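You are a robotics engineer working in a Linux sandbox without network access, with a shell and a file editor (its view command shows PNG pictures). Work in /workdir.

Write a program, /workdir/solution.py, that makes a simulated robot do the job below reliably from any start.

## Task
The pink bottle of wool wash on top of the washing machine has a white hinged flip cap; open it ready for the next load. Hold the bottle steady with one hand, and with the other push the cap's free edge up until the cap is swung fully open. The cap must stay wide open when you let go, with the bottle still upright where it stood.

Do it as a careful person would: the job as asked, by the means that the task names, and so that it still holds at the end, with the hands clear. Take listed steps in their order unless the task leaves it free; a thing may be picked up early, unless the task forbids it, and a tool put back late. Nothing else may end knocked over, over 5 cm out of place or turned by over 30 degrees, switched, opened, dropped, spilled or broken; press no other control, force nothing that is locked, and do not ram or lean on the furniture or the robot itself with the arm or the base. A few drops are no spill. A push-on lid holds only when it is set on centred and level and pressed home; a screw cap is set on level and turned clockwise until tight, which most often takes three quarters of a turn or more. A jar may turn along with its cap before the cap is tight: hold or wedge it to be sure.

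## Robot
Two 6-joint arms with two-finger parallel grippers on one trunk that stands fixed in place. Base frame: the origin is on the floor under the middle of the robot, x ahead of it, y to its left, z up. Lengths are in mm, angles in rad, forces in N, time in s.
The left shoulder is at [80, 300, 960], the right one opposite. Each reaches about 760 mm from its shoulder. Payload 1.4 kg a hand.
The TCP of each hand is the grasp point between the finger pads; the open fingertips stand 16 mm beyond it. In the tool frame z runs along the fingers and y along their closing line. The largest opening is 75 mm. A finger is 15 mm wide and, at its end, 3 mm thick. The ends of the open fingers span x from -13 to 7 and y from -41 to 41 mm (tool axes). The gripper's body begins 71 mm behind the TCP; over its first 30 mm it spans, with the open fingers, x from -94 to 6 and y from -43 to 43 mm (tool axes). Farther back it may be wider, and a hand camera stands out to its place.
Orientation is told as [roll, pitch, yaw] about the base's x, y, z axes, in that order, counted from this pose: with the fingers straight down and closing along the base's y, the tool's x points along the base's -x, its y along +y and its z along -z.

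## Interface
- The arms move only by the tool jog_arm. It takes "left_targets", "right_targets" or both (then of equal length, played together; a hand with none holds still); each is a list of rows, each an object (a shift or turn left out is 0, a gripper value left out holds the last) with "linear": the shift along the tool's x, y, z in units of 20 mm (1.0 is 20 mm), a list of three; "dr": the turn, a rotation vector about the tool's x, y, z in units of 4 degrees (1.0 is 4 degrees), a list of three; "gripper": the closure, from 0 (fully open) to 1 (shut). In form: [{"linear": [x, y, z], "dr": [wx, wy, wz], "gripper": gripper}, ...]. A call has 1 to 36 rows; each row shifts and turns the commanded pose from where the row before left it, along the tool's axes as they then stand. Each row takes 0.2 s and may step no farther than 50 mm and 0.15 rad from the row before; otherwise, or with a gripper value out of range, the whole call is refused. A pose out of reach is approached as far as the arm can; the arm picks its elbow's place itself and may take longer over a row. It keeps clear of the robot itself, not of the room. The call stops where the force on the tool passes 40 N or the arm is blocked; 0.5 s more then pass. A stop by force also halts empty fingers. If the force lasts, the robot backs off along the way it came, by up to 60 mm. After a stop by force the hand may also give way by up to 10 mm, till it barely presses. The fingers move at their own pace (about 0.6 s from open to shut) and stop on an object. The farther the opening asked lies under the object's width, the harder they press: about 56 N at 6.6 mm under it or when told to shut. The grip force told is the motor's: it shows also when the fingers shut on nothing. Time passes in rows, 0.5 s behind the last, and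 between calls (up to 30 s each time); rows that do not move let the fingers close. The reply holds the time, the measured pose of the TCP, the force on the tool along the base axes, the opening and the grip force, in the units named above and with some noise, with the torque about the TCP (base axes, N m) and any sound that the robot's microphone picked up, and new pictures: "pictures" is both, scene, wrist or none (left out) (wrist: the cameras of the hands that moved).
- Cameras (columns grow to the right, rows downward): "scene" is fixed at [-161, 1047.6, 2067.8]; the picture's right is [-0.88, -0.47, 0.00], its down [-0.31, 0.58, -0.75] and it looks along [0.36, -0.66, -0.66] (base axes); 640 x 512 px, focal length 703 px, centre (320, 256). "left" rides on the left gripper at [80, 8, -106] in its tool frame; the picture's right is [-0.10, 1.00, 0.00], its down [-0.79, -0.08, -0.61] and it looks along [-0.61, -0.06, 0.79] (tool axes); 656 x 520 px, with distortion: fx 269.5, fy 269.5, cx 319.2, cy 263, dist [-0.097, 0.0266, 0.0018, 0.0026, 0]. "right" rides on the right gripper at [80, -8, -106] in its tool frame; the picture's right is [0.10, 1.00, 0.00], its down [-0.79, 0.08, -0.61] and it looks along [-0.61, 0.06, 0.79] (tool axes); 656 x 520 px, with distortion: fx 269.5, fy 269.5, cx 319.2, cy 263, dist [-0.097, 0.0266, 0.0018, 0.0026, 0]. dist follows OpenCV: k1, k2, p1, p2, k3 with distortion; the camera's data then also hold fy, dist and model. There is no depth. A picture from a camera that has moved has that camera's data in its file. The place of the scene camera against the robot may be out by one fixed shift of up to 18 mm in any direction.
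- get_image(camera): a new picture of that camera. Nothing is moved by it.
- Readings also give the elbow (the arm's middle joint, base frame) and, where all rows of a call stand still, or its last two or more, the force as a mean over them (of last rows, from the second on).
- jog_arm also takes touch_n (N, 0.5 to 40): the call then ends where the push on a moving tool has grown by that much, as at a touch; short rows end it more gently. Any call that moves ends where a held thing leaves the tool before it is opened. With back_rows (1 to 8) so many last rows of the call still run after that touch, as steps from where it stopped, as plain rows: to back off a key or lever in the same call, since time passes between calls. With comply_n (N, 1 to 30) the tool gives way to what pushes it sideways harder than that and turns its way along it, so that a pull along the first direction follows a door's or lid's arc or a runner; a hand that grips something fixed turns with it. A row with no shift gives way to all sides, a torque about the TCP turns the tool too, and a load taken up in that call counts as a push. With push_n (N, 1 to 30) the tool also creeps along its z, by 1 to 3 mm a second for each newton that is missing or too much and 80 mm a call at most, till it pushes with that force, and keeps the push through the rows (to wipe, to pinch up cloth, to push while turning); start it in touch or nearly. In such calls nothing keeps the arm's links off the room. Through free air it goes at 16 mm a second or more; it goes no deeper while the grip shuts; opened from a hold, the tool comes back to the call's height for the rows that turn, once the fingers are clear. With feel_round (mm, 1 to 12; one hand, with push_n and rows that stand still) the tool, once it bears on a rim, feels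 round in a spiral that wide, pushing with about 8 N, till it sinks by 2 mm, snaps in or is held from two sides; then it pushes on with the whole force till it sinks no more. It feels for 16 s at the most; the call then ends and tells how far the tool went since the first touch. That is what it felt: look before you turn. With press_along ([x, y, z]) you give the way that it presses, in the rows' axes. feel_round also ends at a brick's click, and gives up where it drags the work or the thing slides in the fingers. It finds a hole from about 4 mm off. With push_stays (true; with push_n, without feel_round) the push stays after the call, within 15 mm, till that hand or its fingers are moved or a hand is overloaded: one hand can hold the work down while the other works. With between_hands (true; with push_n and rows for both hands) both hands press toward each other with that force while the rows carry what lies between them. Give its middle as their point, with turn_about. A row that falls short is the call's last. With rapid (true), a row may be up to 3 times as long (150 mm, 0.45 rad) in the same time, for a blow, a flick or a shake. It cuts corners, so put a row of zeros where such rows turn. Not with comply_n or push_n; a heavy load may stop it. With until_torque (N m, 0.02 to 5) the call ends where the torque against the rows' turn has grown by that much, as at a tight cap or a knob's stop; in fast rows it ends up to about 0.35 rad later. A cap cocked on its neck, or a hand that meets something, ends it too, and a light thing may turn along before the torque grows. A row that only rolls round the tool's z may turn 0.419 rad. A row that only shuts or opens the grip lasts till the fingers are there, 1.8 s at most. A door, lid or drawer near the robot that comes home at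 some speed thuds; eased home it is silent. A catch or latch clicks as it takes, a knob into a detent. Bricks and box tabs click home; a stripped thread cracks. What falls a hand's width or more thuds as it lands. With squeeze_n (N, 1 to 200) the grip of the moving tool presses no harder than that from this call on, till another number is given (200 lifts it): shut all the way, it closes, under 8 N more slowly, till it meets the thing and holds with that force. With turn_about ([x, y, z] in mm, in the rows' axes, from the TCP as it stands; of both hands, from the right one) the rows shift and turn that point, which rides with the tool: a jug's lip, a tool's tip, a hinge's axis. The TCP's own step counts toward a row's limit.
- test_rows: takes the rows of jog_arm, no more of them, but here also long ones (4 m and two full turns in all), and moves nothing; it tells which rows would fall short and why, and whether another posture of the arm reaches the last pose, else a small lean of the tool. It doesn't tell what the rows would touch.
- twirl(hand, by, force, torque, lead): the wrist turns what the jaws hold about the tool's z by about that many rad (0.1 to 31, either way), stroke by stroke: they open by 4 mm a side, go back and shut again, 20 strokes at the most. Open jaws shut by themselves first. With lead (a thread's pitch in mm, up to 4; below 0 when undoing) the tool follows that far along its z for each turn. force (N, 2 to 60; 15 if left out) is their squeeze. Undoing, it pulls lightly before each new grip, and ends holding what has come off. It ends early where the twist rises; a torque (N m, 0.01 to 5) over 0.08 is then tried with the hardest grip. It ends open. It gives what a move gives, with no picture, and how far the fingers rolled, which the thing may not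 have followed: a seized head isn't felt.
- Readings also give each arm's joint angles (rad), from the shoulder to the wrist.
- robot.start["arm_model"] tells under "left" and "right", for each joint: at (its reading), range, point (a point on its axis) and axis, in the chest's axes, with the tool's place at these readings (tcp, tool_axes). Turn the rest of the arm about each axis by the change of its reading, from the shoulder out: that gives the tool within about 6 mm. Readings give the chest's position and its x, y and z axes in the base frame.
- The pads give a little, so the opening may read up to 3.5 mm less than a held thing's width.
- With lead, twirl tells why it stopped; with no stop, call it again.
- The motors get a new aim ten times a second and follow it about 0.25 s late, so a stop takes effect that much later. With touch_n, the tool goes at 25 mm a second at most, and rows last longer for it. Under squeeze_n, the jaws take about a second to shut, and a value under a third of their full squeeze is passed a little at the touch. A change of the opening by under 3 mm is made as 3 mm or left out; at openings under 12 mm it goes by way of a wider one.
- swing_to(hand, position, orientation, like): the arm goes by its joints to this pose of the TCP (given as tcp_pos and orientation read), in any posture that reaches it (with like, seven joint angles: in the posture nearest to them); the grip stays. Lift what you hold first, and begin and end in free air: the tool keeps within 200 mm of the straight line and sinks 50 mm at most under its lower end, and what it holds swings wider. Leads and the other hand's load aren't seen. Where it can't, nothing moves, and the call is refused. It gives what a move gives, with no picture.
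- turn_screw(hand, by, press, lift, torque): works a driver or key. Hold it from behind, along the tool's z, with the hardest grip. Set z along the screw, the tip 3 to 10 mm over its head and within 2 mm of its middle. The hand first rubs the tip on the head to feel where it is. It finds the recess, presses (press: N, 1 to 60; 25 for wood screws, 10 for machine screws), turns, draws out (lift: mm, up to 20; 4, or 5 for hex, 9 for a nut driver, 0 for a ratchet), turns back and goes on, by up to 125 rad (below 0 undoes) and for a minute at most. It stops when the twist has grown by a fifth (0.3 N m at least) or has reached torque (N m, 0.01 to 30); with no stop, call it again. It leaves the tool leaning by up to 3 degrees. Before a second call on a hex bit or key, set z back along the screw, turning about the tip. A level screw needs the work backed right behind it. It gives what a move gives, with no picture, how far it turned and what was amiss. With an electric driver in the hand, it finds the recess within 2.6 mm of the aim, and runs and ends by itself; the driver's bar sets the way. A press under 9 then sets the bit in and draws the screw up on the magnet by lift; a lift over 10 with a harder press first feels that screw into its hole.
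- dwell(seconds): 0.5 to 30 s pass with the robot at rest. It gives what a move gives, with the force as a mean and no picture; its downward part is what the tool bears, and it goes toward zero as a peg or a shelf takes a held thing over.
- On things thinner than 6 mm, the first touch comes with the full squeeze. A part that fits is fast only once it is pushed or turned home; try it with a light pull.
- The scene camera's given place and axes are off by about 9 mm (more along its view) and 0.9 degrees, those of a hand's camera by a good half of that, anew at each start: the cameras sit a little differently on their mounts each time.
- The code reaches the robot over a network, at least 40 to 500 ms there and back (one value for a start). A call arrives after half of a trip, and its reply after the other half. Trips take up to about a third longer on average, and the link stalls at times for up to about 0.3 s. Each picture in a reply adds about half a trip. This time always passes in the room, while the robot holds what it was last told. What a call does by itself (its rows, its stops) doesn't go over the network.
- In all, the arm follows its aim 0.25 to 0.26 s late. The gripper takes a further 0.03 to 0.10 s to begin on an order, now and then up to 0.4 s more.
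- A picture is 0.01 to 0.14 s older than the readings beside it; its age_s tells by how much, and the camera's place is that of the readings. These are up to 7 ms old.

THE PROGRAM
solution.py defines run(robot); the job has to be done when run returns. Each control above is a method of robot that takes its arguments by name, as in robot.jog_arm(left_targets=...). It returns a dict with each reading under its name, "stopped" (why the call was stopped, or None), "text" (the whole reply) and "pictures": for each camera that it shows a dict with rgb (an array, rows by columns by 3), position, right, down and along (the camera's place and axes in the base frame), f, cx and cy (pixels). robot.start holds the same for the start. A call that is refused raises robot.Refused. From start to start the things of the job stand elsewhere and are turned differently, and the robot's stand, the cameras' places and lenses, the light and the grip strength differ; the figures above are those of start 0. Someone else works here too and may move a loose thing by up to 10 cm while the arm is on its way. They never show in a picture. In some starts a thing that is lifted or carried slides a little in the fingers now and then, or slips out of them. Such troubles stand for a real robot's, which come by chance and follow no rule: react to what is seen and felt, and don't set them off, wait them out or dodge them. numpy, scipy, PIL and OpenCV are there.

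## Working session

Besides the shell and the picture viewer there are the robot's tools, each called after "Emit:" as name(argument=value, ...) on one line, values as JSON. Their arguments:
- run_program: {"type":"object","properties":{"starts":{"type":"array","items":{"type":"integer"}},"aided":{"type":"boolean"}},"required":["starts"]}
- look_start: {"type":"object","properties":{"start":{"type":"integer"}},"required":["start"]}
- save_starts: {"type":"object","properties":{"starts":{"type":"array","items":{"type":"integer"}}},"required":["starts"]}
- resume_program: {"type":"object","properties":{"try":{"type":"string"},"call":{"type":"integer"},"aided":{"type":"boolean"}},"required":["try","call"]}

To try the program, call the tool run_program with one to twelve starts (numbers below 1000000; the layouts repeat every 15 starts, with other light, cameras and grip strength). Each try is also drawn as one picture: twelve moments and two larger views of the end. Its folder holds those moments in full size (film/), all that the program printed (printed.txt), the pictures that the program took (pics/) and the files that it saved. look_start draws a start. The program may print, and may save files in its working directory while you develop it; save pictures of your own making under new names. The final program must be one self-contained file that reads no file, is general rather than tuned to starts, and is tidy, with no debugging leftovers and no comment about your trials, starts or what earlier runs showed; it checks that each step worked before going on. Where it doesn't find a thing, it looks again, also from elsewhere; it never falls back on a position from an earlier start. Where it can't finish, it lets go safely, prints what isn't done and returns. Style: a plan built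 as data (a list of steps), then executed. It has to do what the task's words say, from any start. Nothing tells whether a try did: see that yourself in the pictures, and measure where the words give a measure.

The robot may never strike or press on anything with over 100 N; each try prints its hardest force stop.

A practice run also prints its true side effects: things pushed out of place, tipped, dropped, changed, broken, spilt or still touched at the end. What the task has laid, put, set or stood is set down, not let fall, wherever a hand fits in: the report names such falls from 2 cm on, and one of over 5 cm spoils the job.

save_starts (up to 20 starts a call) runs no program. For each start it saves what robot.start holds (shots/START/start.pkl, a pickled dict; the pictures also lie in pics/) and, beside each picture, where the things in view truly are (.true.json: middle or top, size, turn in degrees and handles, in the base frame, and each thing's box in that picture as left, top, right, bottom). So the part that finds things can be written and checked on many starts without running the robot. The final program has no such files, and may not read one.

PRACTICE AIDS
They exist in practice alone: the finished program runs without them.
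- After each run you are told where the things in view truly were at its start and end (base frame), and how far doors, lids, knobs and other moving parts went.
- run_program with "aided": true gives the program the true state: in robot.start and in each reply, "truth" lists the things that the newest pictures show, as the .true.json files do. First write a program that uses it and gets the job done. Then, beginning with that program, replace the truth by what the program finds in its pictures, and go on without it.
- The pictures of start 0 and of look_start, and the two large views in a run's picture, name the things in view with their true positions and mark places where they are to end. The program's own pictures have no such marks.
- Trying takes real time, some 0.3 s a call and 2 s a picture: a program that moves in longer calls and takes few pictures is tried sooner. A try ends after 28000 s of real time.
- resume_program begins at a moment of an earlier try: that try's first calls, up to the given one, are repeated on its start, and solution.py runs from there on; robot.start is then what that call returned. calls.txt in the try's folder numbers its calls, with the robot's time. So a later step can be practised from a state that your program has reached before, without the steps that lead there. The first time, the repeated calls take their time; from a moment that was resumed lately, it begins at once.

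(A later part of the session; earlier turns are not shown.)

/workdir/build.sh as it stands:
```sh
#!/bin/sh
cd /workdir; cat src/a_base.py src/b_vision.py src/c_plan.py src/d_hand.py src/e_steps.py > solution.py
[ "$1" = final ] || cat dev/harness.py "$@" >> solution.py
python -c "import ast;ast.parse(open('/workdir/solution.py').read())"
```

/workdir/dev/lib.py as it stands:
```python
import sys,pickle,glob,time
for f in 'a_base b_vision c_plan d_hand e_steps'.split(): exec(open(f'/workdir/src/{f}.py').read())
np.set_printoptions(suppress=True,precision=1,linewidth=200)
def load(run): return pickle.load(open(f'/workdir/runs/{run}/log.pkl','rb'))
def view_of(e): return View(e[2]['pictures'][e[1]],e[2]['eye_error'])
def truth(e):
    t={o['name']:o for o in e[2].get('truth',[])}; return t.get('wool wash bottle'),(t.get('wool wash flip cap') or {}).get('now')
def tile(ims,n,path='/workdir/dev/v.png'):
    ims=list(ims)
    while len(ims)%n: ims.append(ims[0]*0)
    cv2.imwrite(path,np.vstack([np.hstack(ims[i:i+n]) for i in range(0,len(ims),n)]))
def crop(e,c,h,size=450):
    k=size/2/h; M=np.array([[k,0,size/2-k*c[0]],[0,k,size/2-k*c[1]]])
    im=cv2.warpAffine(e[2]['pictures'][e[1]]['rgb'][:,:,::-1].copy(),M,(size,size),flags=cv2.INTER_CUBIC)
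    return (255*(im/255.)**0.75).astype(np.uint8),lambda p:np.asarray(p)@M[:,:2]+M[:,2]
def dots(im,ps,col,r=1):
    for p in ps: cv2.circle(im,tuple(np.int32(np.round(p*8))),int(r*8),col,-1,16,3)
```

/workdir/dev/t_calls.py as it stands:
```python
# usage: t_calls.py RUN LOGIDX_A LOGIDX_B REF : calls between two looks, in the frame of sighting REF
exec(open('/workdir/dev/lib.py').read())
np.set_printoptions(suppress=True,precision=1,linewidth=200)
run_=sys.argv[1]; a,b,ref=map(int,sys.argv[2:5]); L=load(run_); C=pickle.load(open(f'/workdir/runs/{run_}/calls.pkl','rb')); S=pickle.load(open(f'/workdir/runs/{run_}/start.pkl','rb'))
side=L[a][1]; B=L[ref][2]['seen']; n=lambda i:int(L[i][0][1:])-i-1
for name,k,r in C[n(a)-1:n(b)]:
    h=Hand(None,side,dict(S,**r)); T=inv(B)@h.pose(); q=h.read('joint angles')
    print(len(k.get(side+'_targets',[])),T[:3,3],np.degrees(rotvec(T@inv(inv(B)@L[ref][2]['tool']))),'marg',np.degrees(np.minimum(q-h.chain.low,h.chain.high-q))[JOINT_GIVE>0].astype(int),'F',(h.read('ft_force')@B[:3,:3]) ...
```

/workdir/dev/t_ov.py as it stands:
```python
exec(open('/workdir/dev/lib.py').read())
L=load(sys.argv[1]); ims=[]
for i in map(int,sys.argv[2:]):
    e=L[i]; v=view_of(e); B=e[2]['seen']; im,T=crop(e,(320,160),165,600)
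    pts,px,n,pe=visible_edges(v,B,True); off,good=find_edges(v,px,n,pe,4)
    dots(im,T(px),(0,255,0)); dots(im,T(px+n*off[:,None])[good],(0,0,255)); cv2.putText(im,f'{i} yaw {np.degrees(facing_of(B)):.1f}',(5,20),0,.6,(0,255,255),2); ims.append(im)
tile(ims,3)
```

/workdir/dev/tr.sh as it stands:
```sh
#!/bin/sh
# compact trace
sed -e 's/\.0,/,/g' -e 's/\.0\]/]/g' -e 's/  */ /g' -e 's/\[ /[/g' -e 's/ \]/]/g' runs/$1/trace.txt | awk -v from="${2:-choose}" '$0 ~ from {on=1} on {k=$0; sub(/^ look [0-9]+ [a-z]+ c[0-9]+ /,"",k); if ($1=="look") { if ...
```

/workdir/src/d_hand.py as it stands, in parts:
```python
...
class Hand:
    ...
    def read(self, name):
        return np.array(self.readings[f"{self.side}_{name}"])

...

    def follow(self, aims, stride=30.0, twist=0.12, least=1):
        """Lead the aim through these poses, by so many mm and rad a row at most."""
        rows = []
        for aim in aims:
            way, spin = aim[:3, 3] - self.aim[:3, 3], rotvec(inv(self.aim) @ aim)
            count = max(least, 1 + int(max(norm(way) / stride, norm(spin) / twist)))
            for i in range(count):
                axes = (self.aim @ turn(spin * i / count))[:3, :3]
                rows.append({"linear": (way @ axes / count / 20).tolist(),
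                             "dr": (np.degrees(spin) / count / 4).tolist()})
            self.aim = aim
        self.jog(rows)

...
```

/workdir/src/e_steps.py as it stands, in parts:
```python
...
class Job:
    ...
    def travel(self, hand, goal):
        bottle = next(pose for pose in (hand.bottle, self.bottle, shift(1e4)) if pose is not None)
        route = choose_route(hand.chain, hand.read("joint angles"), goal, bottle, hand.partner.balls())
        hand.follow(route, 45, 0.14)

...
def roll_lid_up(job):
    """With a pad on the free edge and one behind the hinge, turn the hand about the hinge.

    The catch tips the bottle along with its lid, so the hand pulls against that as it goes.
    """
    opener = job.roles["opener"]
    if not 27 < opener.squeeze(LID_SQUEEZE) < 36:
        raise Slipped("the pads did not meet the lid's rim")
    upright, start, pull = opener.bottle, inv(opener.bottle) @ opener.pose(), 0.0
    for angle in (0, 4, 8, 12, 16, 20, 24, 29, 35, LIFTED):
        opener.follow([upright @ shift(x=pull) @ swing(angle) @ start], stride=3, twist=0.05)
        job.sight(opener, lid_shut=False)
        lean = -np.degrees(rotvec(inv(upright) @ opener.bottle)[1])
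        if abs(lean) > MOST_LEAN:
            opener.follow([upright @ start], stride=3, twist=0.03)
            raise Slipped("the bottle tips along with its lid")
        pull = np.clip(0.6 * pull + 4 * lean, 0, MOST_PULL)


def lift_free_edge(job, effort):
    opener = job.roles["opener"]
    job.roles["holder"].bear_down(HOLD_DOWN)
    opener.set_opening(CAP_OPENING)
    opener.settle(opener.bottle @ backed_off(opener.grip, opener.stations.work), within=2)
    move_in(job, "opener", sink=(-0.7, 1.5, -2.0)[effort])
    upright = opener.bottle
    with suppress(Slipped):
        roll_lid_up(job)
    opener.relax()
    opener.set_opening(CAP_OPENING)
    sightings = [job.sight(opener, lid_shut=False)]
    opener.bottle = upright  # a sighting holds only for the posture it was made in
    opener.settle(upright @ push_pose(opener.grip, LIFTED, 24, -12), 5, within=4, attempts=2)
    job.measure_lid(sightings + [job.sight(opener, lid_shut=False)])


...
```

```bash
cd /workdir && ./build.sh && time python dev/mock.py 0 1 2 3 4 5 6 7 8 9 10 11 12 13 14 1:20 13:5 12:25
```

```text
0 calls 86 sights 26 gap 20 unreach 0 home [0, 0] OK 
1 calls 70 sights 26 gap 9 unreach 0 home [0, 0] OK 
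2 calls 80 sights 26 gap 8 unreach 0 home [0, 0] OK 
3 calls 84 sights 26 gap 5 unreach 0 home [0, 0] OK 
4 calls 78 sights 26 gap 10 unreach 0 home [0, 0] OK 
5 calls 78 sights 26 gap 7 unreach 0 home [0, 0] OK 
6 calls 84 sights 26 gap 7 unreach 0 home [0, 0] OK 
7 calls 78 sights 26 gap 9 unreach 0 home [0, 0] OK 
8 calls 73 sights 26 gap 40 unreach 0 home [0, 0] OK 
9 calls 85 sights 26 gap 20 unreach 0 home [0, 0] OK 
10 calls 86 sights 26 gap 4 unreach 0 home [0, 0] OK 
11 calls 76 sights 26 gap 9 unreach 0 home [0, 0] OK 
12 calls 84 sights 26 gap 30 unreach 0 home [0, 0] OK 
13 calls 89 sights 26 gap 9 unreach 0 home [0, 0] OK 
14 calls 76 sights 26 gap 7 unreach 0 home [0, 0] OK 
1:20 calls 87 sights 30 gap 9 unreach 0 home [0, 0] Could not push the cap's free edge up. OK 
13:5 calls 114 sights 31 gap 9 unreach 0 home [0, 0] Could not bring the opening hand beside the cap. OK 
12:25 calls 117 sights 35 gap 30 unreach 0 home [0, 0] Could not see that the cap stays open and the bottle upright. OK 
real	1m14.568s
user	2m17.993s
sys	0m1.128s
```

Emit:
run_program(starts=[118,117,133,120,129,130], aided=true)

```text
start 118: the program ran to its end; ended at 149 s after 120 calls; force stops 0; side effects: none; picture: runs/036_start118/film.png
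truly, at the start (base frame, mm): wool wash bottle middle [591.0, -23.0, 927.0], turned -152.0 degrees; wool wash flip cap middle [591.0, -23.0, 1007.0], turned to -0.0 degrees (shut 0.0, open 130.0); detergent tablet middle [430.0, -270.0, 858.0], turned 80.0 degrees; detergent tablet middle [510.0, -260.0, 858.0], turned 105.0 degrees; tumble dryer start button middle [324.0, 345.0, 760.0], slid to -0.0 (shut 0.0, open 2.0); washing machine start button middle [344.0, -295.0, 760.0], slid to -0.0 (shut 0.0, open 2.0); washing machine power button middle [344.0, -190.0, 760.0], slid to -0.0 (shut 0.0, open 2.0); tumble dryer power button middle [324.0, 450.0, 760.0], slid to -0.0 (shut 0.0, open 2.0); washing machine soap drawer middle [427.0, 146.0, 770.0], slid to 0.0 (shut 0.0, open 200.0); laundry token middle [620.0, -270.0, 852.0], turned 120.0 degrees; washing machine program dial middle [336.0, -35.0, 776.0], turned to 0.0 degrees (shut 0.0, open 315.0); tumble dryer program dial middle [316.0, 605.0, 776.0], turned to 0.0 degrees (shut 0.0, open 315.0); token tin lid middle [748.0, -250.0, 888.0], turned to -0.0 degrees (shut 0.0, open 100.0); token tin middle [750.0, -250.0, 867.0], turned -95.0 degrees; laundry basket middle [580.0, 600.0, 985.0], turned -90.0 degrees
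truly, at the end (base frame, mm): wool wash bottle middle [590.0, -24.0, 927.0], turned -151.0 degrees; wool wash flip cap middle [603.0, -48.0, 1015.0], turned to 130.0 degrees (shut 0.0, open 130.0); detergent tablet middle [430.0, -270.0, 858.0], turned 80.0 degrees; washing machine start button middle [344.0, -295.0, 760.0], slid to -0.0 (shut 0.0, open 2.0); detergent tablet middle [510.0, -260.0, 858.0], turned 105.0 degrees; washing machine power button middle [344.0, -190.0, 760.0], slid to -0.0 (shut 0.0, open 2.0); washing machine soap drawer middle [427.0, 146.0, 770.0], slid to 0.0 (shut 0.0, open 200.0); washing machine program dial middle [336.0, -35.0, 776.0], turned to 0.0 degrees (shut 0.0, open 315.0); laundry token middle [620.0, -270.0, 852.0], turned 120.0 degrees
truly, parts that move: wool wash flip cap turns from 0 (shut) to 130 (open) degrees: -0 at the start, -0 to 130 on the way, 130 at the end; tumble dryer start button slides from 0 (shut) to 2 (open) mm: -0 at the start, -0 to -0 on the way, -0 at the end; washing machine start button slides from 0 (shut) to 2 (open) mm: -0 at the start, -0 to -0 on the way, -0 at the end; washing machine power button slides from 0 (shut) to 2 (open) mm: -0 at the start, -0 to -0 on the way, -0 at the end; tumble dryer power button slides from 0 (shut) to 2 (open) mm: -0 at the start, -0 to -0 on the way, -0 at the end; washing machine soap drawer slides from 0 (shut) to 200 (open) mm: 0 at the start, 0 to 0 on the way, 0 at the end; washing machine program dial turns from 0 (shut) to 315 (open) degrees: 0 at the start, 0 to 0 on the way, 0 at the end; tumble dryer program dial turns from 0 (shut) to 315 (open) degrees: 0 at the start, 0 to 0 on the way, 0 at the end
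The cap is wide open and the bottle stands upright.

start 117: the program ran to its end; ended at 150 s after 113 calls; force stops 0; side effects: none; picture: runs/036_start117/film.png
truly, at the start (base frame, mm): wool wash bottle middle [516.0, 133.0, 927.0], turned -72.0 degrees; wool wash flip cap middle [516.0, 133.0, 1007.0], turned to -0.0 degrees (shut 0.0, open 130.0); detergent tablet middle [480.0, -220.0, 858.0], turned 80.0 degrees; washing machine start button middle [394.0, -245.0, 760.0], slid to -0.0 (shut 0.0, open 2.0); tumble dryer start button middle [374.0, 395.0, 760.0], slid to -0.0 (shut 0.0, open 2.0); washing machine soap drawer middle [477.0, 196.0, 770.0], slid to 0.0 (shut 0.0, open 200.0); detergent tablet middle [560.0, -210.0, 858.0], turned 105.0 degrees; washing machine power button middle [394.0, -140.0, 760.0], slid to -0.0 (shut 0.0, open 2.0); tumble dryer power button middle [374.0, 500.0, 760.0], slid to -0.0 (shut 0.0, open 2.0); laundry token middle [670.0, -220.0, 852.0], turned 120.0 degrees; washing machine program dial middle [386.0, 15.0, 776.0], turned to 0.0 degrees (shut 0.0, open 315.0); token tin lid middle [798.0, -200.0, 888.0], turned to -0.0 degrees (shut 0.0, open 100.0); token tin middle [800.0, -200.0, 867.0], turned -95.0 degrees; laundry basket middle [630.0, 650.0, 985.0], turned -90.0 degrees
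truly, at the end (base frame, mm): wool wash bottle middle [513.0, 133.0, 927.0], turned -72.0 degrees; wool wash flip cap middle [540.0, 142.0, 1015.0], turned to 130.0 degrees (shut 0.0, open 130.0); detergent tablet middle [480.0, -220.0, 858.0], turned 80.0 degrees; washing machine start button middle [394.0, -245.0, 760.0], slid to -0.0 (shut 0.0, open 2.0); washing machine power button middle [394.0, -140.0, 760.0], slid to -0.0 (shut 0.0, open 2.0); tumble dryer start button middle [374.0, 395.0, 760.0], slid to -0.0 (shut 0.0, open 2.0); detergent tablet middle [560.0, -210.0, 858.0], turned 105.0 degrees; washing machine soap drawer middle [477.0, 196.0, 770.0], slid to 0.0 (shut 0.0, open 200.0); washing machine program dial middle [386.0, 15.0, 776.0], turned to 0.0 degrees (shut 0.0, open 315.0); laundry token middle [670.0, -220.0, 852.0], turned 120.0 degrees
truly, parts that move: wool wash flip cap turns from 0 (shut) to 130 (open) degrees: -0 at the start, -0 to 130 on the way, 130 at the end; washing machine start button slides from 0 (shut) to 2 (open) mm: -0 at the start, -0 to -0 on the way, -0 at the end; tumble dryer start button slides from 0 (shut) to 2 (open) mm: -0 at the start, -0 to -0 on the way, -0 at the end; washing machine soap drawer slides from 0 (shut) to 200 (open) mm: 0 at the start, 0 to 0 on the way, 0 at the end; washing machine power button slides from 0 (shut) to 2 (open) mm: -0 at the start, -0 to -0 on the way, -0 at the end; tumble dryer power button slides from 0 (shut) to 2 (open) mm: -0 at the start, -0 to -0 on the way, -0 at the end; washing machine program dial turns from 0 (shut) to 315 (open) degrees: 0 at the start, 0 to 0 on the way, 0 at the end; token tin lid turns from 0 (shut) to 100 (open) degrees: -0 at the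 start, -0 to -0 on the way, -0 at the end
The cap is wide open and the bottle stands upright.

start 133: the program ran to its end; ended at 175 s after 109 calls; force stops 0; side effects: none; picture: runs/036_start133/film.png
truly, at the start (base frame, mm): wool wash bottle middle [591.0, -23.0, 927.0], turned -152.0 degrees; wool wash flip cap middle [591.0, -23.0, 1007.0], turned to -0.0 degrees (shut 0.0, open 130.0); detergent tablet middle [430.0, -270.0, 858.0], turned 80.0 degrees; detergent tablet middle [510.0, -260.0, 858.0], turned 105.0 degrees; washing machine start button middle [344.0, -295.0, 760.0], slid to -0.0 (shut 0.0, open 2.0); tumble dryer start button middle [324.0, 345.0, 760.0], slid to -0.0 (shut 0.0, open 2.0); washing machine power button middle [344.0, -190.0, 760.0], slid to -0.0 (shut 0.0, open 2.0); tumble dryer power button middle [324.0, 450.0, 760.0], slid to -0.0 (shut 0.0, open 2.0); washing machine soap drawer middle [427.0, 146.0, 770.0], slid to 0.0 (shut 0.0, open 200.0); laundry token middle [620.0, -270.0, 852.0], turned 120.0 degrees; washing machine program dial middle [336.0, -35.0, 776.0], turned to 0.0 degrees (shut 0.0, open 315.0); tumble dryer program dial middle [316.0, 605.0, 776.0], turned to 0.0 degrees (shut 0.0, open 315.0); token tin lid middle [748.0, -250.0, 888.0], turned to -0.0 degrees (shut 0.0, open 100.0); token tin middle [750.0, -250.0, 867.0], turned -95.0 degrees; laundry basket middle [580.0, 600.0, 985.0], turned -90.0 degrees
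truly, at the end (base frame, mm): wool wash bottle middle [590.0, -22.0, 927.0], turned -151.0 degrees; wool wash flip cap middle [604.0, -47.0, 1015.0], turned to 130.0 degrees (shut 0.0, open 130.0); detergent tablet middle [430.0, -270.0, 858.0], turned 80.0 degrees; washing machine start button middle [344.0, -295.0, 760.0], slid to -0.0 (shut 0.0, open 2.0); washing machine power button middle [344.0, -190.0, 760.0], slid to -0.0 (shut 0.0, open 2.0); detergent tablet middle [510.0, -260.0, 858.0], turned 105.0 degrees; washing machine soap drawer middle [427.0, 146.0, 770.0], slid to 0.0 (shut 0.0, open 200.0); washing machine program dial middle [336.0, -35.0, 776.0], turned to 0.0 degrees (shut 0.0, open 315.0); laundry token middle [620.0, -270.0, 852.0], turned 120.0 degrees
truly, parts that move: wool wash flip cap turns from 0 (shut) to 130 (open) degrees: -0 at the start, -0 to 130 on the way, 130 at the end; washing machine start button slides from 0 (shut) to 2 (open) mm: -0 at the start, -0 to -0 on the way, -0 at the end; tumble dryer start button slides from 0 (shut) to 2 (open) mm: -0 at the start, -0 to -0 on the way, -0 at the end; washing machine power button slides from 0 (shut) to 2 (open) mm: -0 at the start, -0 to -0 on the way, -0 at the end; tumble dryer power button slides from 0 (shut) to 2 (open) mm: -0 at the start, -0 to -0 on the way, -0 at the end; washing machine soap drawer slides from 0 (shut) to 200 (open) mm: 0 at the start, 0 to 0 on the way, 0 at the end; washing machine program dial turns from 0 (shut) to 315 (open) degrees: 0 at the start, 0 to 0 on the way, 0 at the end; tumble dryer program dial turns from 0 (shut) to 315 (open) degrees: 0 at the start, 0 to 0 on the way, 0 at the end
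The cap is wide open and the bottle stands upright.

start 120: the program ran to its end; ended at 144 s after 114 calls; force stops 0; side effects: none; picture: runs/036_start120/film.png
truly, at the start (base frame, mm): wool wash bottle middle [605.0, -130.0, 927.0], turned -116.0 degrees; wool wash flip cap middle [605.0, -130.0, 1007.0], turned to -0.0 degrees (shut 0.0, open 130.0); detergent tablet middle [430.0, -270.0, 858.0], turned 80.0 degrees; detergent tablet middle [510.0, -260.0, 858.0], turned 105.0 degrees; tumble dryer start button middle [324.0, 345.0, 760.0], slid to -0.0 (shut 0.0, open 2.0); washing machine start button middle [344.0, -295.0, 760.0], slid to -0.0 (shut 0.0, open 2.0); washing machine power button middle [344.0, -190.0, 760.0], slid to -0.0 (shut 0.0, open 2.0); tumble dryer power button middle [324.0, 450.0, 760.0], slid to -0.0 (shut 0.0, open 2.0); laundry token middle [620.0, -270.0, 852.0], turned 120.0 degrees; washing machine soap drawer middle [427.0, 146.0, 770.0], slid to 0.0 (shut 0.0, open 200.0); washing machine program dial middle [336.0, -35.0, 776.0], turned to 0.0 degrees (shut 0.0, open 315.0); tumble dryer program dial middle [316.0, 605.0, 776.0], turned to 0.0 degrees (shut 0.0, open 315.0); token tin lid middle [748.0, -250.0, 888.0], turned to -0.0 degrees (shut 0.0, open 100.0); token tin middle [750.0, -250.0, 867.0], turned -95.0 degrees; laundry basket middle [580.0, 600.0, 985.0], turned -90.0 degrees
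truly, at the end (base frame, mm): wool wash bottle middle [608.0, -132.0, 927.0], turned -114.0 degrees; wool wash flip cap middle [633.0, -143.0, 1015.0], turned to 130.0 degrees (shut 0.0, open 130.0); detergent tablet middle [430.0, -270.0, 858.0], turned 80.0 degrees; washing machine start button middle [344.0, -295.0, 760.0], slid to -0.0 (shut 0.0, open 2.0); washing machine power button middle [344.0, -190.0, 760.0], slid to -0.0 (shut 0.0, open 2.0); detergent tablet middle [510.0, -260.0, 858.0], turned 105.0 degrees; tumble dryer start button middle [324.0, 345.0, 760.0], slid to -0.0 (shut 0.0, open 2.0); washing machine soap drawer middle [427.0, 146.0, 770.0], slid to 0.0 (shut 0.0, open 200.0); washing machine program dial middle [336.0, -35.0, 776.0], turned to 0.0 degrees (shut 0.0, open 315.0); laundry token middle [620.0, -270.0, 852.0], turned 120.0 degrees; tumble dryer program dial middle [316.0, 605.0, 776.0], turned to 0.0 degrees (shut 0.0, open 315.0)
truly, parts that move: wool wash flip cap turns from 0 (shut) to 130 (open) degrees: -0 at the start, -0 to 130 on the way, 130 at the end; tumble dryer start button slides from 0 (shut) to 2 (open) mm: -0 at the start, -0 to -0 on the way, -0 at the end; washing machine start button slides from 0 (shut) to 2 (open) mm: -0 at the start, -0 to -0 on the way, -0 at the end; washing machine power button slides from 0 (shut) to 2 (open) mm: -0 at the start, -0 to -0 on the way, -0 at the end; tumble dryer power button slides from 0 (shut) to 2 (open) mm: -0 at the start, -0 to -0 on the way, -0 at the end; washing machine soap drawer slides from 0 (shut) to 200 (open) mm: 0 at the start, 0 to 0 on the way, 0 at the end; washing machine program dial turns from 0 (shut) to 315 (open) degrees: 0 at the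 start, 0 to 0 on the way, 0 at the end; tumble dryer program dial turns from 0 (shut) to 315 (open) degrees: 0 at the start, 0 to 0 on the way, 0 at the end
The cap is wide open and the bottle stands upright.

start 129: the program ran to its end; ended at 145 s after 106 calls; force stops 0; side effects: none; picture: runs/036_start129/film.png
truly, at the start (base frame, mm): wool wash bottle middle [585.0, -73.0, 927.0], turned -116.0 degrees; wool wash flip cap middle [585.0, -73.0, 1007.0], turned to -0.0 degrees (shut 0.0, open 130.0); detergent tablet middle [480.0, -320.0, 858.0], turned 80.0 degrees; washing machine start button middle [394.0, -345.0, 760.0], slid to -0.0 (shut 0.0, open 2.0); washing machine power button middle [394.0, -240.0, 760.0], slid to -0.0 (shut 0.0, open 2.0); tumble dryer start button middle [374.0, 295.0, 760.0], slid to -0.0 (shut 0.0, open 2.0); detergent tablet middle [560.0, -310.0, 858.0], turned 105.0 degrees; tumble dryer power button middle [374.0, 400.0, 760.0], slid to -0.0 (shut 0.0, open 2.0); washing machine program dial middle [386.0, -85.0, 776.0], turned to 0.0 degrees (shut 0.0, open 315.0); laundry token middle [670.0, -320.0, 852.0], turned 120.0 degrees; tumble dryer program dial middle [366.0, 555.0, 776.0], turned to 0.0 degrees (shut 0.0, open 315.0); washing machine soap drawer middle [477.0, 96.0, 770.0], slid to 0.0 (shut 0.0, open 200.0); token tin lid middle [798.0, -300.0, 888.0], turned to -0.0 degrees (shut 0.0, open 100.0); token tin middle [800.0, -300.0, 867.0], turned -95.0 degrees; laundry basket middle [630.0, 550.0, 985.0], turned -90.0 degrees
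truly, at the end (base frame, mm): wool wash bottle middle [585.0, -74.0, 927.0], turned -115.0 degrees; wool wash flip cap middle [611.0, -86.0, 1015.0], turned to 130.0 degrees (shut 0.0, open 130.0); detergent tablet middle [480.0, -320.0, 858.0], turned 80.0 degrees; tumble dryer start button middle [374.0, 295.0, 760.0], slid to -0.0 (shut 0.0, open 2.0); washing machine power button middle [394.0, -240.0, 760.0], slid to -0.0 (shut 0.0, open 2.0); washing machine start button middle [394.0, -345.0, 760.0], slid to -0.0 (shut 0.0, open 2.0); washing machine program dial middle [386.0, -85.0, 776.0], turned to 0.0 degrees (shut 0.0, open 315.0); tumble dryer power button middle [374.0, 400.0, 760.0], slid to -0.0 (shut 0.0, open 2.0); detergent tablet middle [560.0, -310.0, 858.0], turned 105.0 degrees; washing machine soap drawer middle [477.0, 96.0, 770.0], slid to 0.0 (shut 0.0, open 200.0); laundry token middle [670.0, -320.0, 852.0], turned 120.0 degrees
truly, parts that move: wool wash flip cap turns from 0 (shut) to 130 (open) degrees: -0 at the start, -0 to 130 on the way, 130 at the end; washing machine start button slides from 0 (shut) to 2 (open) mm: -0 at the start, -0 to -0 on the way, -0 at the end; washing machine power button slides from 0 (shut) to 2 (open) mm: -0 at the start, -0 to -0 on the way, -0 at the end; tumble dryer start button slides from 0 (shut) to 2 (open) mm: -0 at the start, -0 to -0 on the way, -0 at the end; tumble dryer power button slides from 0 (shut) to 2 (open) mm: -0 at the start, -0 to -0 on the way, -0 at the end; washing machine program dial turns from 0 (shut) to 315 (open) degrees: 0 at the start, 0 to 0 on the way, 0 at the end; tumble dryer program dial turns from 0 (shut) to 315 (open) degrees: 0 at the start, 0 to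 0 on the way, 0 at the end; washing machine soap drawer slides from 0 (shut) to 200 (open) mm: 0 at the start, 0 to 0 on the way, 0 at the end
The cap is wide open and the bottle stands upright.

start 130: the program ran to its end; ended at 179 s after 121 calls; force stops 0; side effects: none; picture: runs/036_start130/film.png
truly, at the start (base frame, mm): wool wash bottle middle [614.0, 119.0, 927.0], turned -23.0 degrees; wool wash flip cap middle [614.0, 119.0, 1007.0], turned to -0.0 degrees (shut 0.0, open 130.0); washing machine start button middle [394.0, -245.0, 760.0], slid to -0.0 (shut 0.0, open 2.0); tumble dryer start button middle [374.0, 395.0, 760.0], slid to -0.0 (shut 0.0, open 2.0); washing machine soap drawer middle [477.0, 196.0, 770.0], slid to 0.0 (shut 0.0, open 200.0); detergent tablet middle [560.0, -210.0, 858.0], turned 105.0 degrees; washing machine power button middle [394.0, -140.0, 760.0], slid to -0.0 (shut 0.0, open 2.0); tumble dryer power button middle [374.0, 500.0, 760.0], slid to -0.0 (shut 0.0, open 2.0); laundry token middle [670.0, -220.0, 852.0], turned 120.0 degrees; washing machine program dial middle [386.0, 15.0, 776.0], turned to 0.0 degrees (shut 0.0, open 315.0); tumble dryer program dial middle [366.0, 655.0, 776.0], turned to 0.0 degrees (shut 0.0, open 315.0); token tin lid middle [798.0, -200.0, 888.0], turned to -0.0 degrees (shut 0.0, open 100.0); token tin middle [800.0, -200.0, 867.0], turned -95.0 degrees; laundry basket middle [630.0, 650.0, 985.0], turned -90.0 degrees; spin dryer lever middle [519.0, -610.0, 581.0], turned to -0.0 degrees (shut 0.0, open 90.0)
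truly, at the end (base frame, mm): wool wash bottle middle [613.0, 119.0, 927.0], turned -23.0 degrees; wool wash flip cap middle [625.0, 144.0, 1015.0], turned to 130.0 degrees (shut 0.0, open 130.0); detergent tablet middle [480.0, -220.0, 858.0], turned 80.0 degrees; washing machine start button middle [394.0, -245.0, 760.0], slid to -0.0 (shut 0.0, open 2.0); washing machine power button middle [394.0, -140.0, 760.0], slid to -0.0 (shut 0.0, open 2.0); tumble dryer start button middle [374.0, 395.0, 760.0], slid to -0.0 (shut 0.0, open 2.0); detergent tablet middle [560.0, -210.0, 858.0], turned 105.0 degrees; washing machine soap drawer middle [477.0, 196.0, 770.0], slid to 0.0 (shut 0.0, open 200.0); washing machine program dial middle [386.0, 15.0, 776.0], turned to 0.0 degrees (shut 0.0, open 315.0); laundry token middle [670.0, -220.0, 852.0], turned 120.0 degrees
truly, parts that move: wool wash flip cap turns from 0 (shut) to 130 (open) degrees: -0 at the start, -0 to 130 on the way, 130 at the end; washing machine start button slides from 0 (shut) to 2 (open) mm: -0 at the start, -0 to -0 on the way, -0 at the end; tumble dryer start button slides from 0 (shut) to 2 (open) mm: -0 at the start, -0 to -0 on the way, -0 at the end; washing machine soap drawer slides from 0 (shut) to 200 (open) mm: 0 at the start, 0 to 0 on the way, 0 at the end; washing machine power button slides from 0 (shut) to 2 (open) mm: -0 at the start, -0 to -0 on the way, -0 at the end; tumble dryer power button slides from 0 (shut) to 2 (open) mm: -0 at the start, -0 to -0 on the way, -0 at the end; washing machine program dial turns from 0 (shut) to 315 (open) degrees: 0 at the start, 0 to 0 on the way, 0 at the end; tumble dryer program dial turns from 0 (shut) to 315 (open) degrees: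 0 at the start, 0 to 0 on the way, 0 at the end
The cap is wide open and the bottle stands upright.
```

```bash
cd /workdir && python dev/sum.py '036*'
```

```text
036_start117 0,0,y0,t0,L0 [(right,80,7),(left,300,17)] <s6 above d17 0.94> <s7 before d10 0.96> <s9 above d14 0.95> <s10 before d11 0.97> [LID 0.0] [sq right 43.8 58.6] 0,0,y-1,t0,L0 [sq left 30.8 57.9] 0,0,y-1,t0,L0.2 0,0,y-1,t0,L0.5 -1,0,y0,t1,L6.4 -1,0,y0,t1,L10.8 -1,0,y0,t1,L15.5 -1,0,y0,t1,L20.1 -1,0,y0,t1,L28.3 -2,0,y0,t1,L34.8 -2,0,y0,t1,L42 [LID 42.5] -2,0,y0,t1,L130 [LID 130.0] [letgo] -3,0,y0,t0,L130 <s32 above d16 0.95> <s33 above d14 0.93> [LID 130.0]
036_start118 0,0,y0,t0,L0 [(left,0,7),(right,120,29)] [LID 0.0] [sq left 58.6 60.0] -1,-1,y0,t0,L0 [sq right 30.8 59.8] 0,-1,y0,t0,L0.2 0,-2,y0,t1,L0.7 0,-2,y0,t1,L6.2 0,-2,y0,t1,L10.9 0,-2,y0,t1,L14.4 0,-1,y0,t0,L21.1 0,-1,y0,t0,L28.4 0,-1,y0,t0,L35.2 0,-1,y0,t0,L42.8 0,-1,y0,t0,L32.4 [LID 30.0] 0,-1,y0,t0,L130 [LID 130.0] [letgo] -1,-1,y1,t0,L130 <s35 above d9 0.95> [LID 130.0]
036_start120 0,0,y0,t0,L0 [(left,310,7),(right,100,5)] <s6 above d15 0.94> [LID 0.0] [sq left 50.0 55.6] 4,-2,y1,t0,L0 [sq right 30.9 56.3] 4,-2,y2,t0,L0.1 5,-2,y2,t1,L0.4 4,-2,y1,t0,L6 3,-2,y1,t1,L12.2 3,-2,y1,t0,L16.5 4,-2,y1,t0,L21.7 4,-2,y1,t0,L29.3 4,-2,y1,t0,L35.9 4,-2,y1,t0,L43.2 4,-2,y1,t0,L43.1 [LID 42.5] 4,-2,y2,t0,L130 [LID 130.0] [letgo] 3,-2,y2,t0,L130 <s31 above d13 0.94> [LID 130.0]
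036_start129 0,0,y0,t0,L0 [(left,310,7),(right,100,5)] [LID 0.0] [sq left 50.0 57.0] 1,-1,y0,t0,L0 2,-1,y0,t0,L0 [sq right 31.0 57.8] 2,-1,y1,t0,L0.1 2,-1,y1,t1,L0.8 2,-1,y0,t0,L8 2,-1,y0,t0,L12.6 2,-1,y0,t0,L17.9 2,-1,y0,t0,L22.7 2,-1,y0,t0,L30.3 2,-1,y0,t0,L37.5 2,-1,y0,t0,L44.7 2,-1,y0,t0,L42.9 [LID 42.5] 2,-1,y1,t0,L130 [LID 130.0] [letgo] 0,-1,y1,t0,L130 <s33 above d11 0.93> [LID 130.0]
036_start130 0,0,y0,t0,L0 [(right,10,7),(left,260,41)] [LID 0.0] [sq right 57.5 60.0] 1,0,y0,t0,L0 [sq left 30.9 59.5] 1,0,y0,t0,L0.1 1,2,y0,t2,L0.2 1,2,y-1,t2,L1 1,2,y0,t2,L7.1 1,2,y0,t1,L11.5 1,1,y0,t1,L15.6 1,1,y0,t1,L27.2 1,1,y0,t1,L34.9 1,1,y0,t1,L42.7 [LID 45.0] 2,1,y0,t0,L130 [LID 130.0] [letgo] -1,0,y0,t0,L130 [LID 130.0]
036_start133 0,0,y0,t0,L0 [(left,0,7),(right,120,29)] <s9 above d9 0.95> [LID 0.0] [sq left 58.6 59.7] 0,0,y1,t0,L0 [sq right 30.8 60.3] 0,0,y1,t0,L0.2 0,0,y1,t0,L1.9 0,0,y0,t0,L7.5 0,0,y0,t0,L11.2 0,0,y0,t0,L15.6 0,0,y0,t0,L20.3 0,0,y0,t0,L26.6 0,0,y0,t0,L32.6 0,0,y0,t0,L40.4 0,0,y0,t0,L35.9 [LID 37.5] 0,0,y1,t0,L130 [LID 130.0] [letgo] -1,1,y1,t0,L130 <s32 above d8 0.94> [LID 130.0]
```

```bash
cd /workdir && dev/tr.sh 036_start118 "free edge" | cut -c1-150 | grep -B6 -A4 ") 32.4"; python dev/t_calls.py 036_start118 30 32 20; python dev/t_ov.py 036_start118 30 31 32
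```

```text
 look 28 right c73 ([591, -24, 927], -152, 0) 35.2
 sight 28 right work d [-0.3 1. -1.] [0.2 0.4 -0.] like 0.88 off work [-9.4 0.3 9.1] tilt [1. -0.4]
 look 29 right c75 ([591, -24, 927], -152, 0) 42.8
 sight 29 right work d [-0.7 -0.3 -0.8] [0.3 0.3 -0.] like 0.86 off work [-11.5 0.4 9.5] tilt [1.2 0.]
 sight 30 right work d [-0.8 -0.7 0.2] [0.6 0.3 -0.] like 0.86 off work [-11.8 1.4 9.1] tilt [1.6 0.6]
 settle right t92 [-1.2 0.3 -1.7] [0.1 0. -0.1]
 look 31 right c80 ([591, -24, 927], -152, 0) 32.4
 sight 31 right work d [-1.3 0.6 0.1] [-0.6 -0.5 0.] like 0.96 off work [-0.5 -2.3 9.7] tilt [1.4 -1.1]
 LID 30.0
 holder moved [-0.5 3.2 -12.8] [0.8 1.9 -0.2] 58.6
push the cap fully open call 80
2 [-15.5   6.  170.1] [ -0.4 -41.2  -0.6] marg [158  75  77  63  30  88] F [0 0 0] 45.6 []
7 [ -4.1   4.5 172.1] [ 0.3  0.  -0. ] marg [154  78  57  60  53  96] F [ 1  5 -3] 45.6 []
4 [ -6.8   2.4 172.6] [-0.4 -0.3  0.1] marg [154  78  57  61  52  96] F [1 2 0] 45.6 []
3 [ -6.3   2.2 172.8] [-0.4 -0.3  0.1] marg [154  78  57  61  52  96] F [0 0 0] 45.6 []
3 [ -7.1   2.7 170.2] [-0.3 -0.3 -0. ] marg [155  78  58  62  52  96] F [ 0 -3  2] 45.6 []
3 [-11.2  -0.  169.6] [-0.1 -0.3 -0.2] marg [155  76  56  61  52  96] F [ 1  7 -1] 45.6 []
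3 [-14.6  -1.4 175.7] [-0.1 -0.4 -0.1] marg [155  75  53  58  51  96] F [ 2  8 -2] 45.6 []
3 [-14.6  -1.5 177. ] [-0.5 -0.3  0.4] marg [155  76  53  59  51  96] F [0 0 0] 45.6 []
3 [-14.5  -1.3 173.8] [-0.3 -0.7  0.4] marg [155  76  54  59  51  96] F [1 0 0] 45.6 []
3 [-18.   -1.1 183.5] [-0.4 -0.6  0.2] marg [156  75  51  57  51  96] F [ 1  7 -2] 45.6 []
3 [-18.   -1.7 183.1] [-0.4 -0.7  0.4] marg [156  75  51  57  50  96] F [ 3  8 -2] 45.6 []
3 [-18.9  -1.2 183.5] [-0.5 -0.3  0.5] marg [156  75  51  56  50  95] F [ 0 -4  2] 45.6 []
3 [-23.3  -1.6 186.1] [-0.4 -0.8  0.5] marg [156  74  48  55  50  95] F [ 2  6 -2] 45.6 []
3 [-25.4  -2.1 186.2] [-0.3 -0.4  0.4] marg [157  74  48  54  50  95] F [ 2 13 -4] 45.6 []
3 [-26.9  -2.5 183.8] [-0.4 -0.3  0.1] marg [157  74  49  55  50  95] F [-1 -3  1] 45.6 []
3 [-32.   -2.2 185. ] [-0.1 -0.6  0.1] marg [157  73  46  53  50  95] F [ 3 12 -4] 45.6 []
3 [-39.1  -1.3 186.2] [-0.3 -0.4 -0. ] marg [158  73  46  53  49  94] F [ 2  7 -2] 45.6 []
3 [-38.7  -2.4 186.7] [-0.6 -0.3  0.2] marg [158  73  46  53  49  94] F [1 4 0] 45.6 []
3 [-39.9  -2.1 186. ] [-0.5 -0.3  0.2] marg [158  73  46  53  49  94] F [-2 -6  3] 45.6 []
3 [-46.3  -1.3 184.5] [-0.3 -0.2 -0. ] marg [159  72  46  53  49  93] F [ 2  6 -2] 45.6 []
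3 [-46.2  -1.1 184.5] [-0.3 -0.2 -0. ] marg [159  72  46  53  49  93] F [1 0 1] 45.6 []
3 [-47.5  -1.4 181.7] [-0.1 -0.3 -0.1] marg [159  72  46  53  49  93] F [ 2  5 -1] 45.6 []
3 [-51.   -2.5 180.6] [-0.7 -0.3  0.6] marg [159  71  45  53  48  92] F [ 1  6 -2] 45.6 []
3 [-51.7  -3.1 181.3] [-0.8 -0.5  0.3] marg [159  71  45  53  48  93] F [0 0 1] 45.6 []
3 [-51.4  -3.6 180.6] [-1.2 -0.6  0.3] marg [159  72  46  54  48  93] F [ 0 -3  2] 45.6 []
3 [-47.   -1.8 184.9] [-0.1 -0.3  0. ] marg [159  72  44  52  49  93] F [ 1  6 -5] 45.6 []
```

View /workdir/dev/v.png

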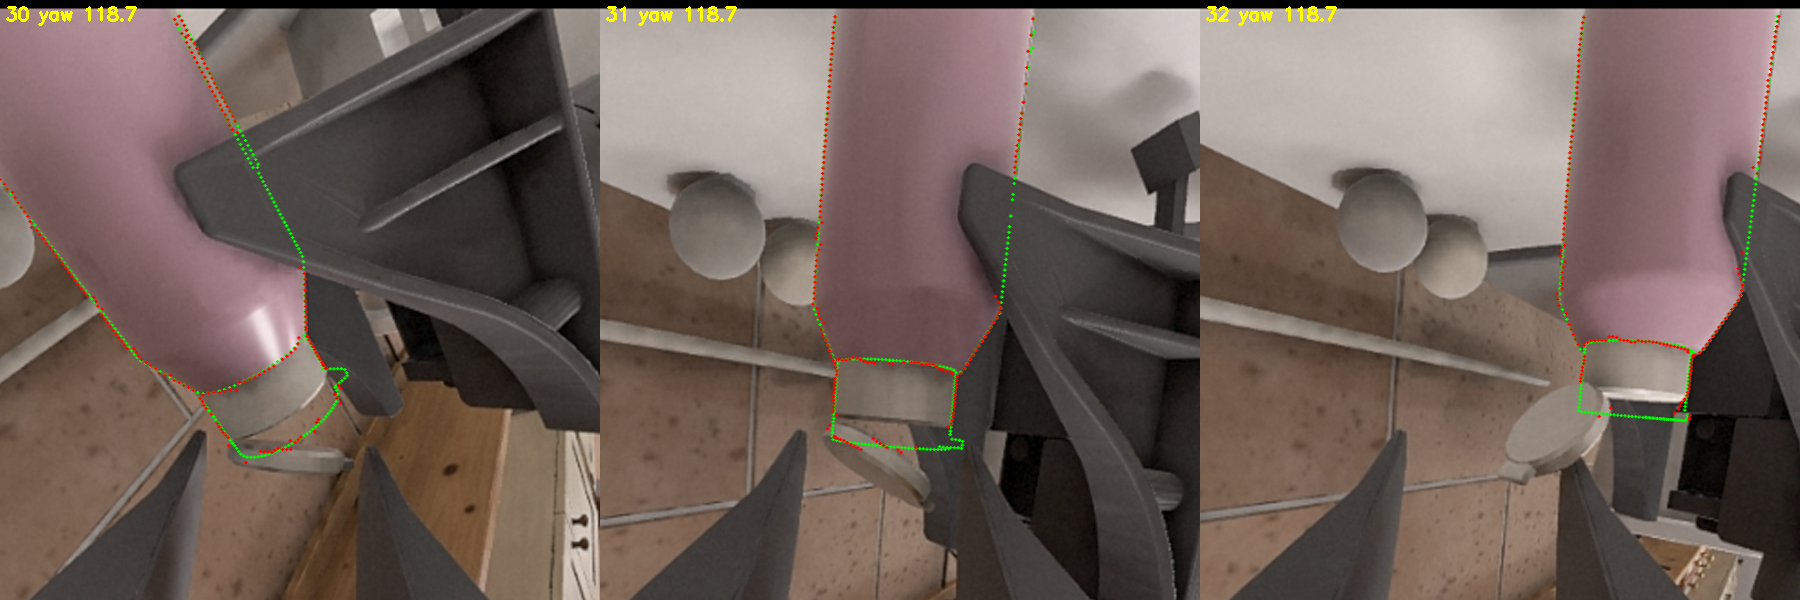

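```bash
cd /workdir && cat > dev/ed.py <<'E'
def sub(f,a,b):
    s=open(f).read(); assert s.count(a)==1,(f,a,s.count(a)); open(f,'w').write(s.replace(a,b))
A,B,C,D,E=['/workdir/src/'+f+'.py' for f in 'a_base b_vision c_plan d_hand e_steps'.split()]
E
python - <<'X'
exec(open('dev/ed.py').read())
sub(D,'''    def follow(self, aims, stride=30.0, twist=0.12, least=1):
        """Lead the aim through these poses, by so many mm and rad a row at most."""
        rows = []
''','''    def follow(self, aims, stride=30.0, least=1):
        """Lead the aim through these poses by stride mm a row at most; short strides also turn slowly."""
        rows, twist = [], min(stride / 80, 0.14)
''')
sub(E,"hand.follow(route, 45, 0.14)","hand.follow(route, stride=45)")
sub(E,"start], stride=3, twist=0.05)","start], stride=3)")
sub(E,"start], stride=3, twist=0.03)","start], stride=3)")
sub(E,"LIFTED, 24, -12), 5, within=4","LIFTED, 24, -13), 2.5, within=4")
X
./build.sh && python dev/mock.py 2 1:20
```

```text
2 calls 80 sights 26 gap 8 unreach 0 home [0, 0] OK 
1:20 calls 87 sights 30 gap 9 unreach 0 home [0, 0] Could not push the cap's free edge up. OK 
```

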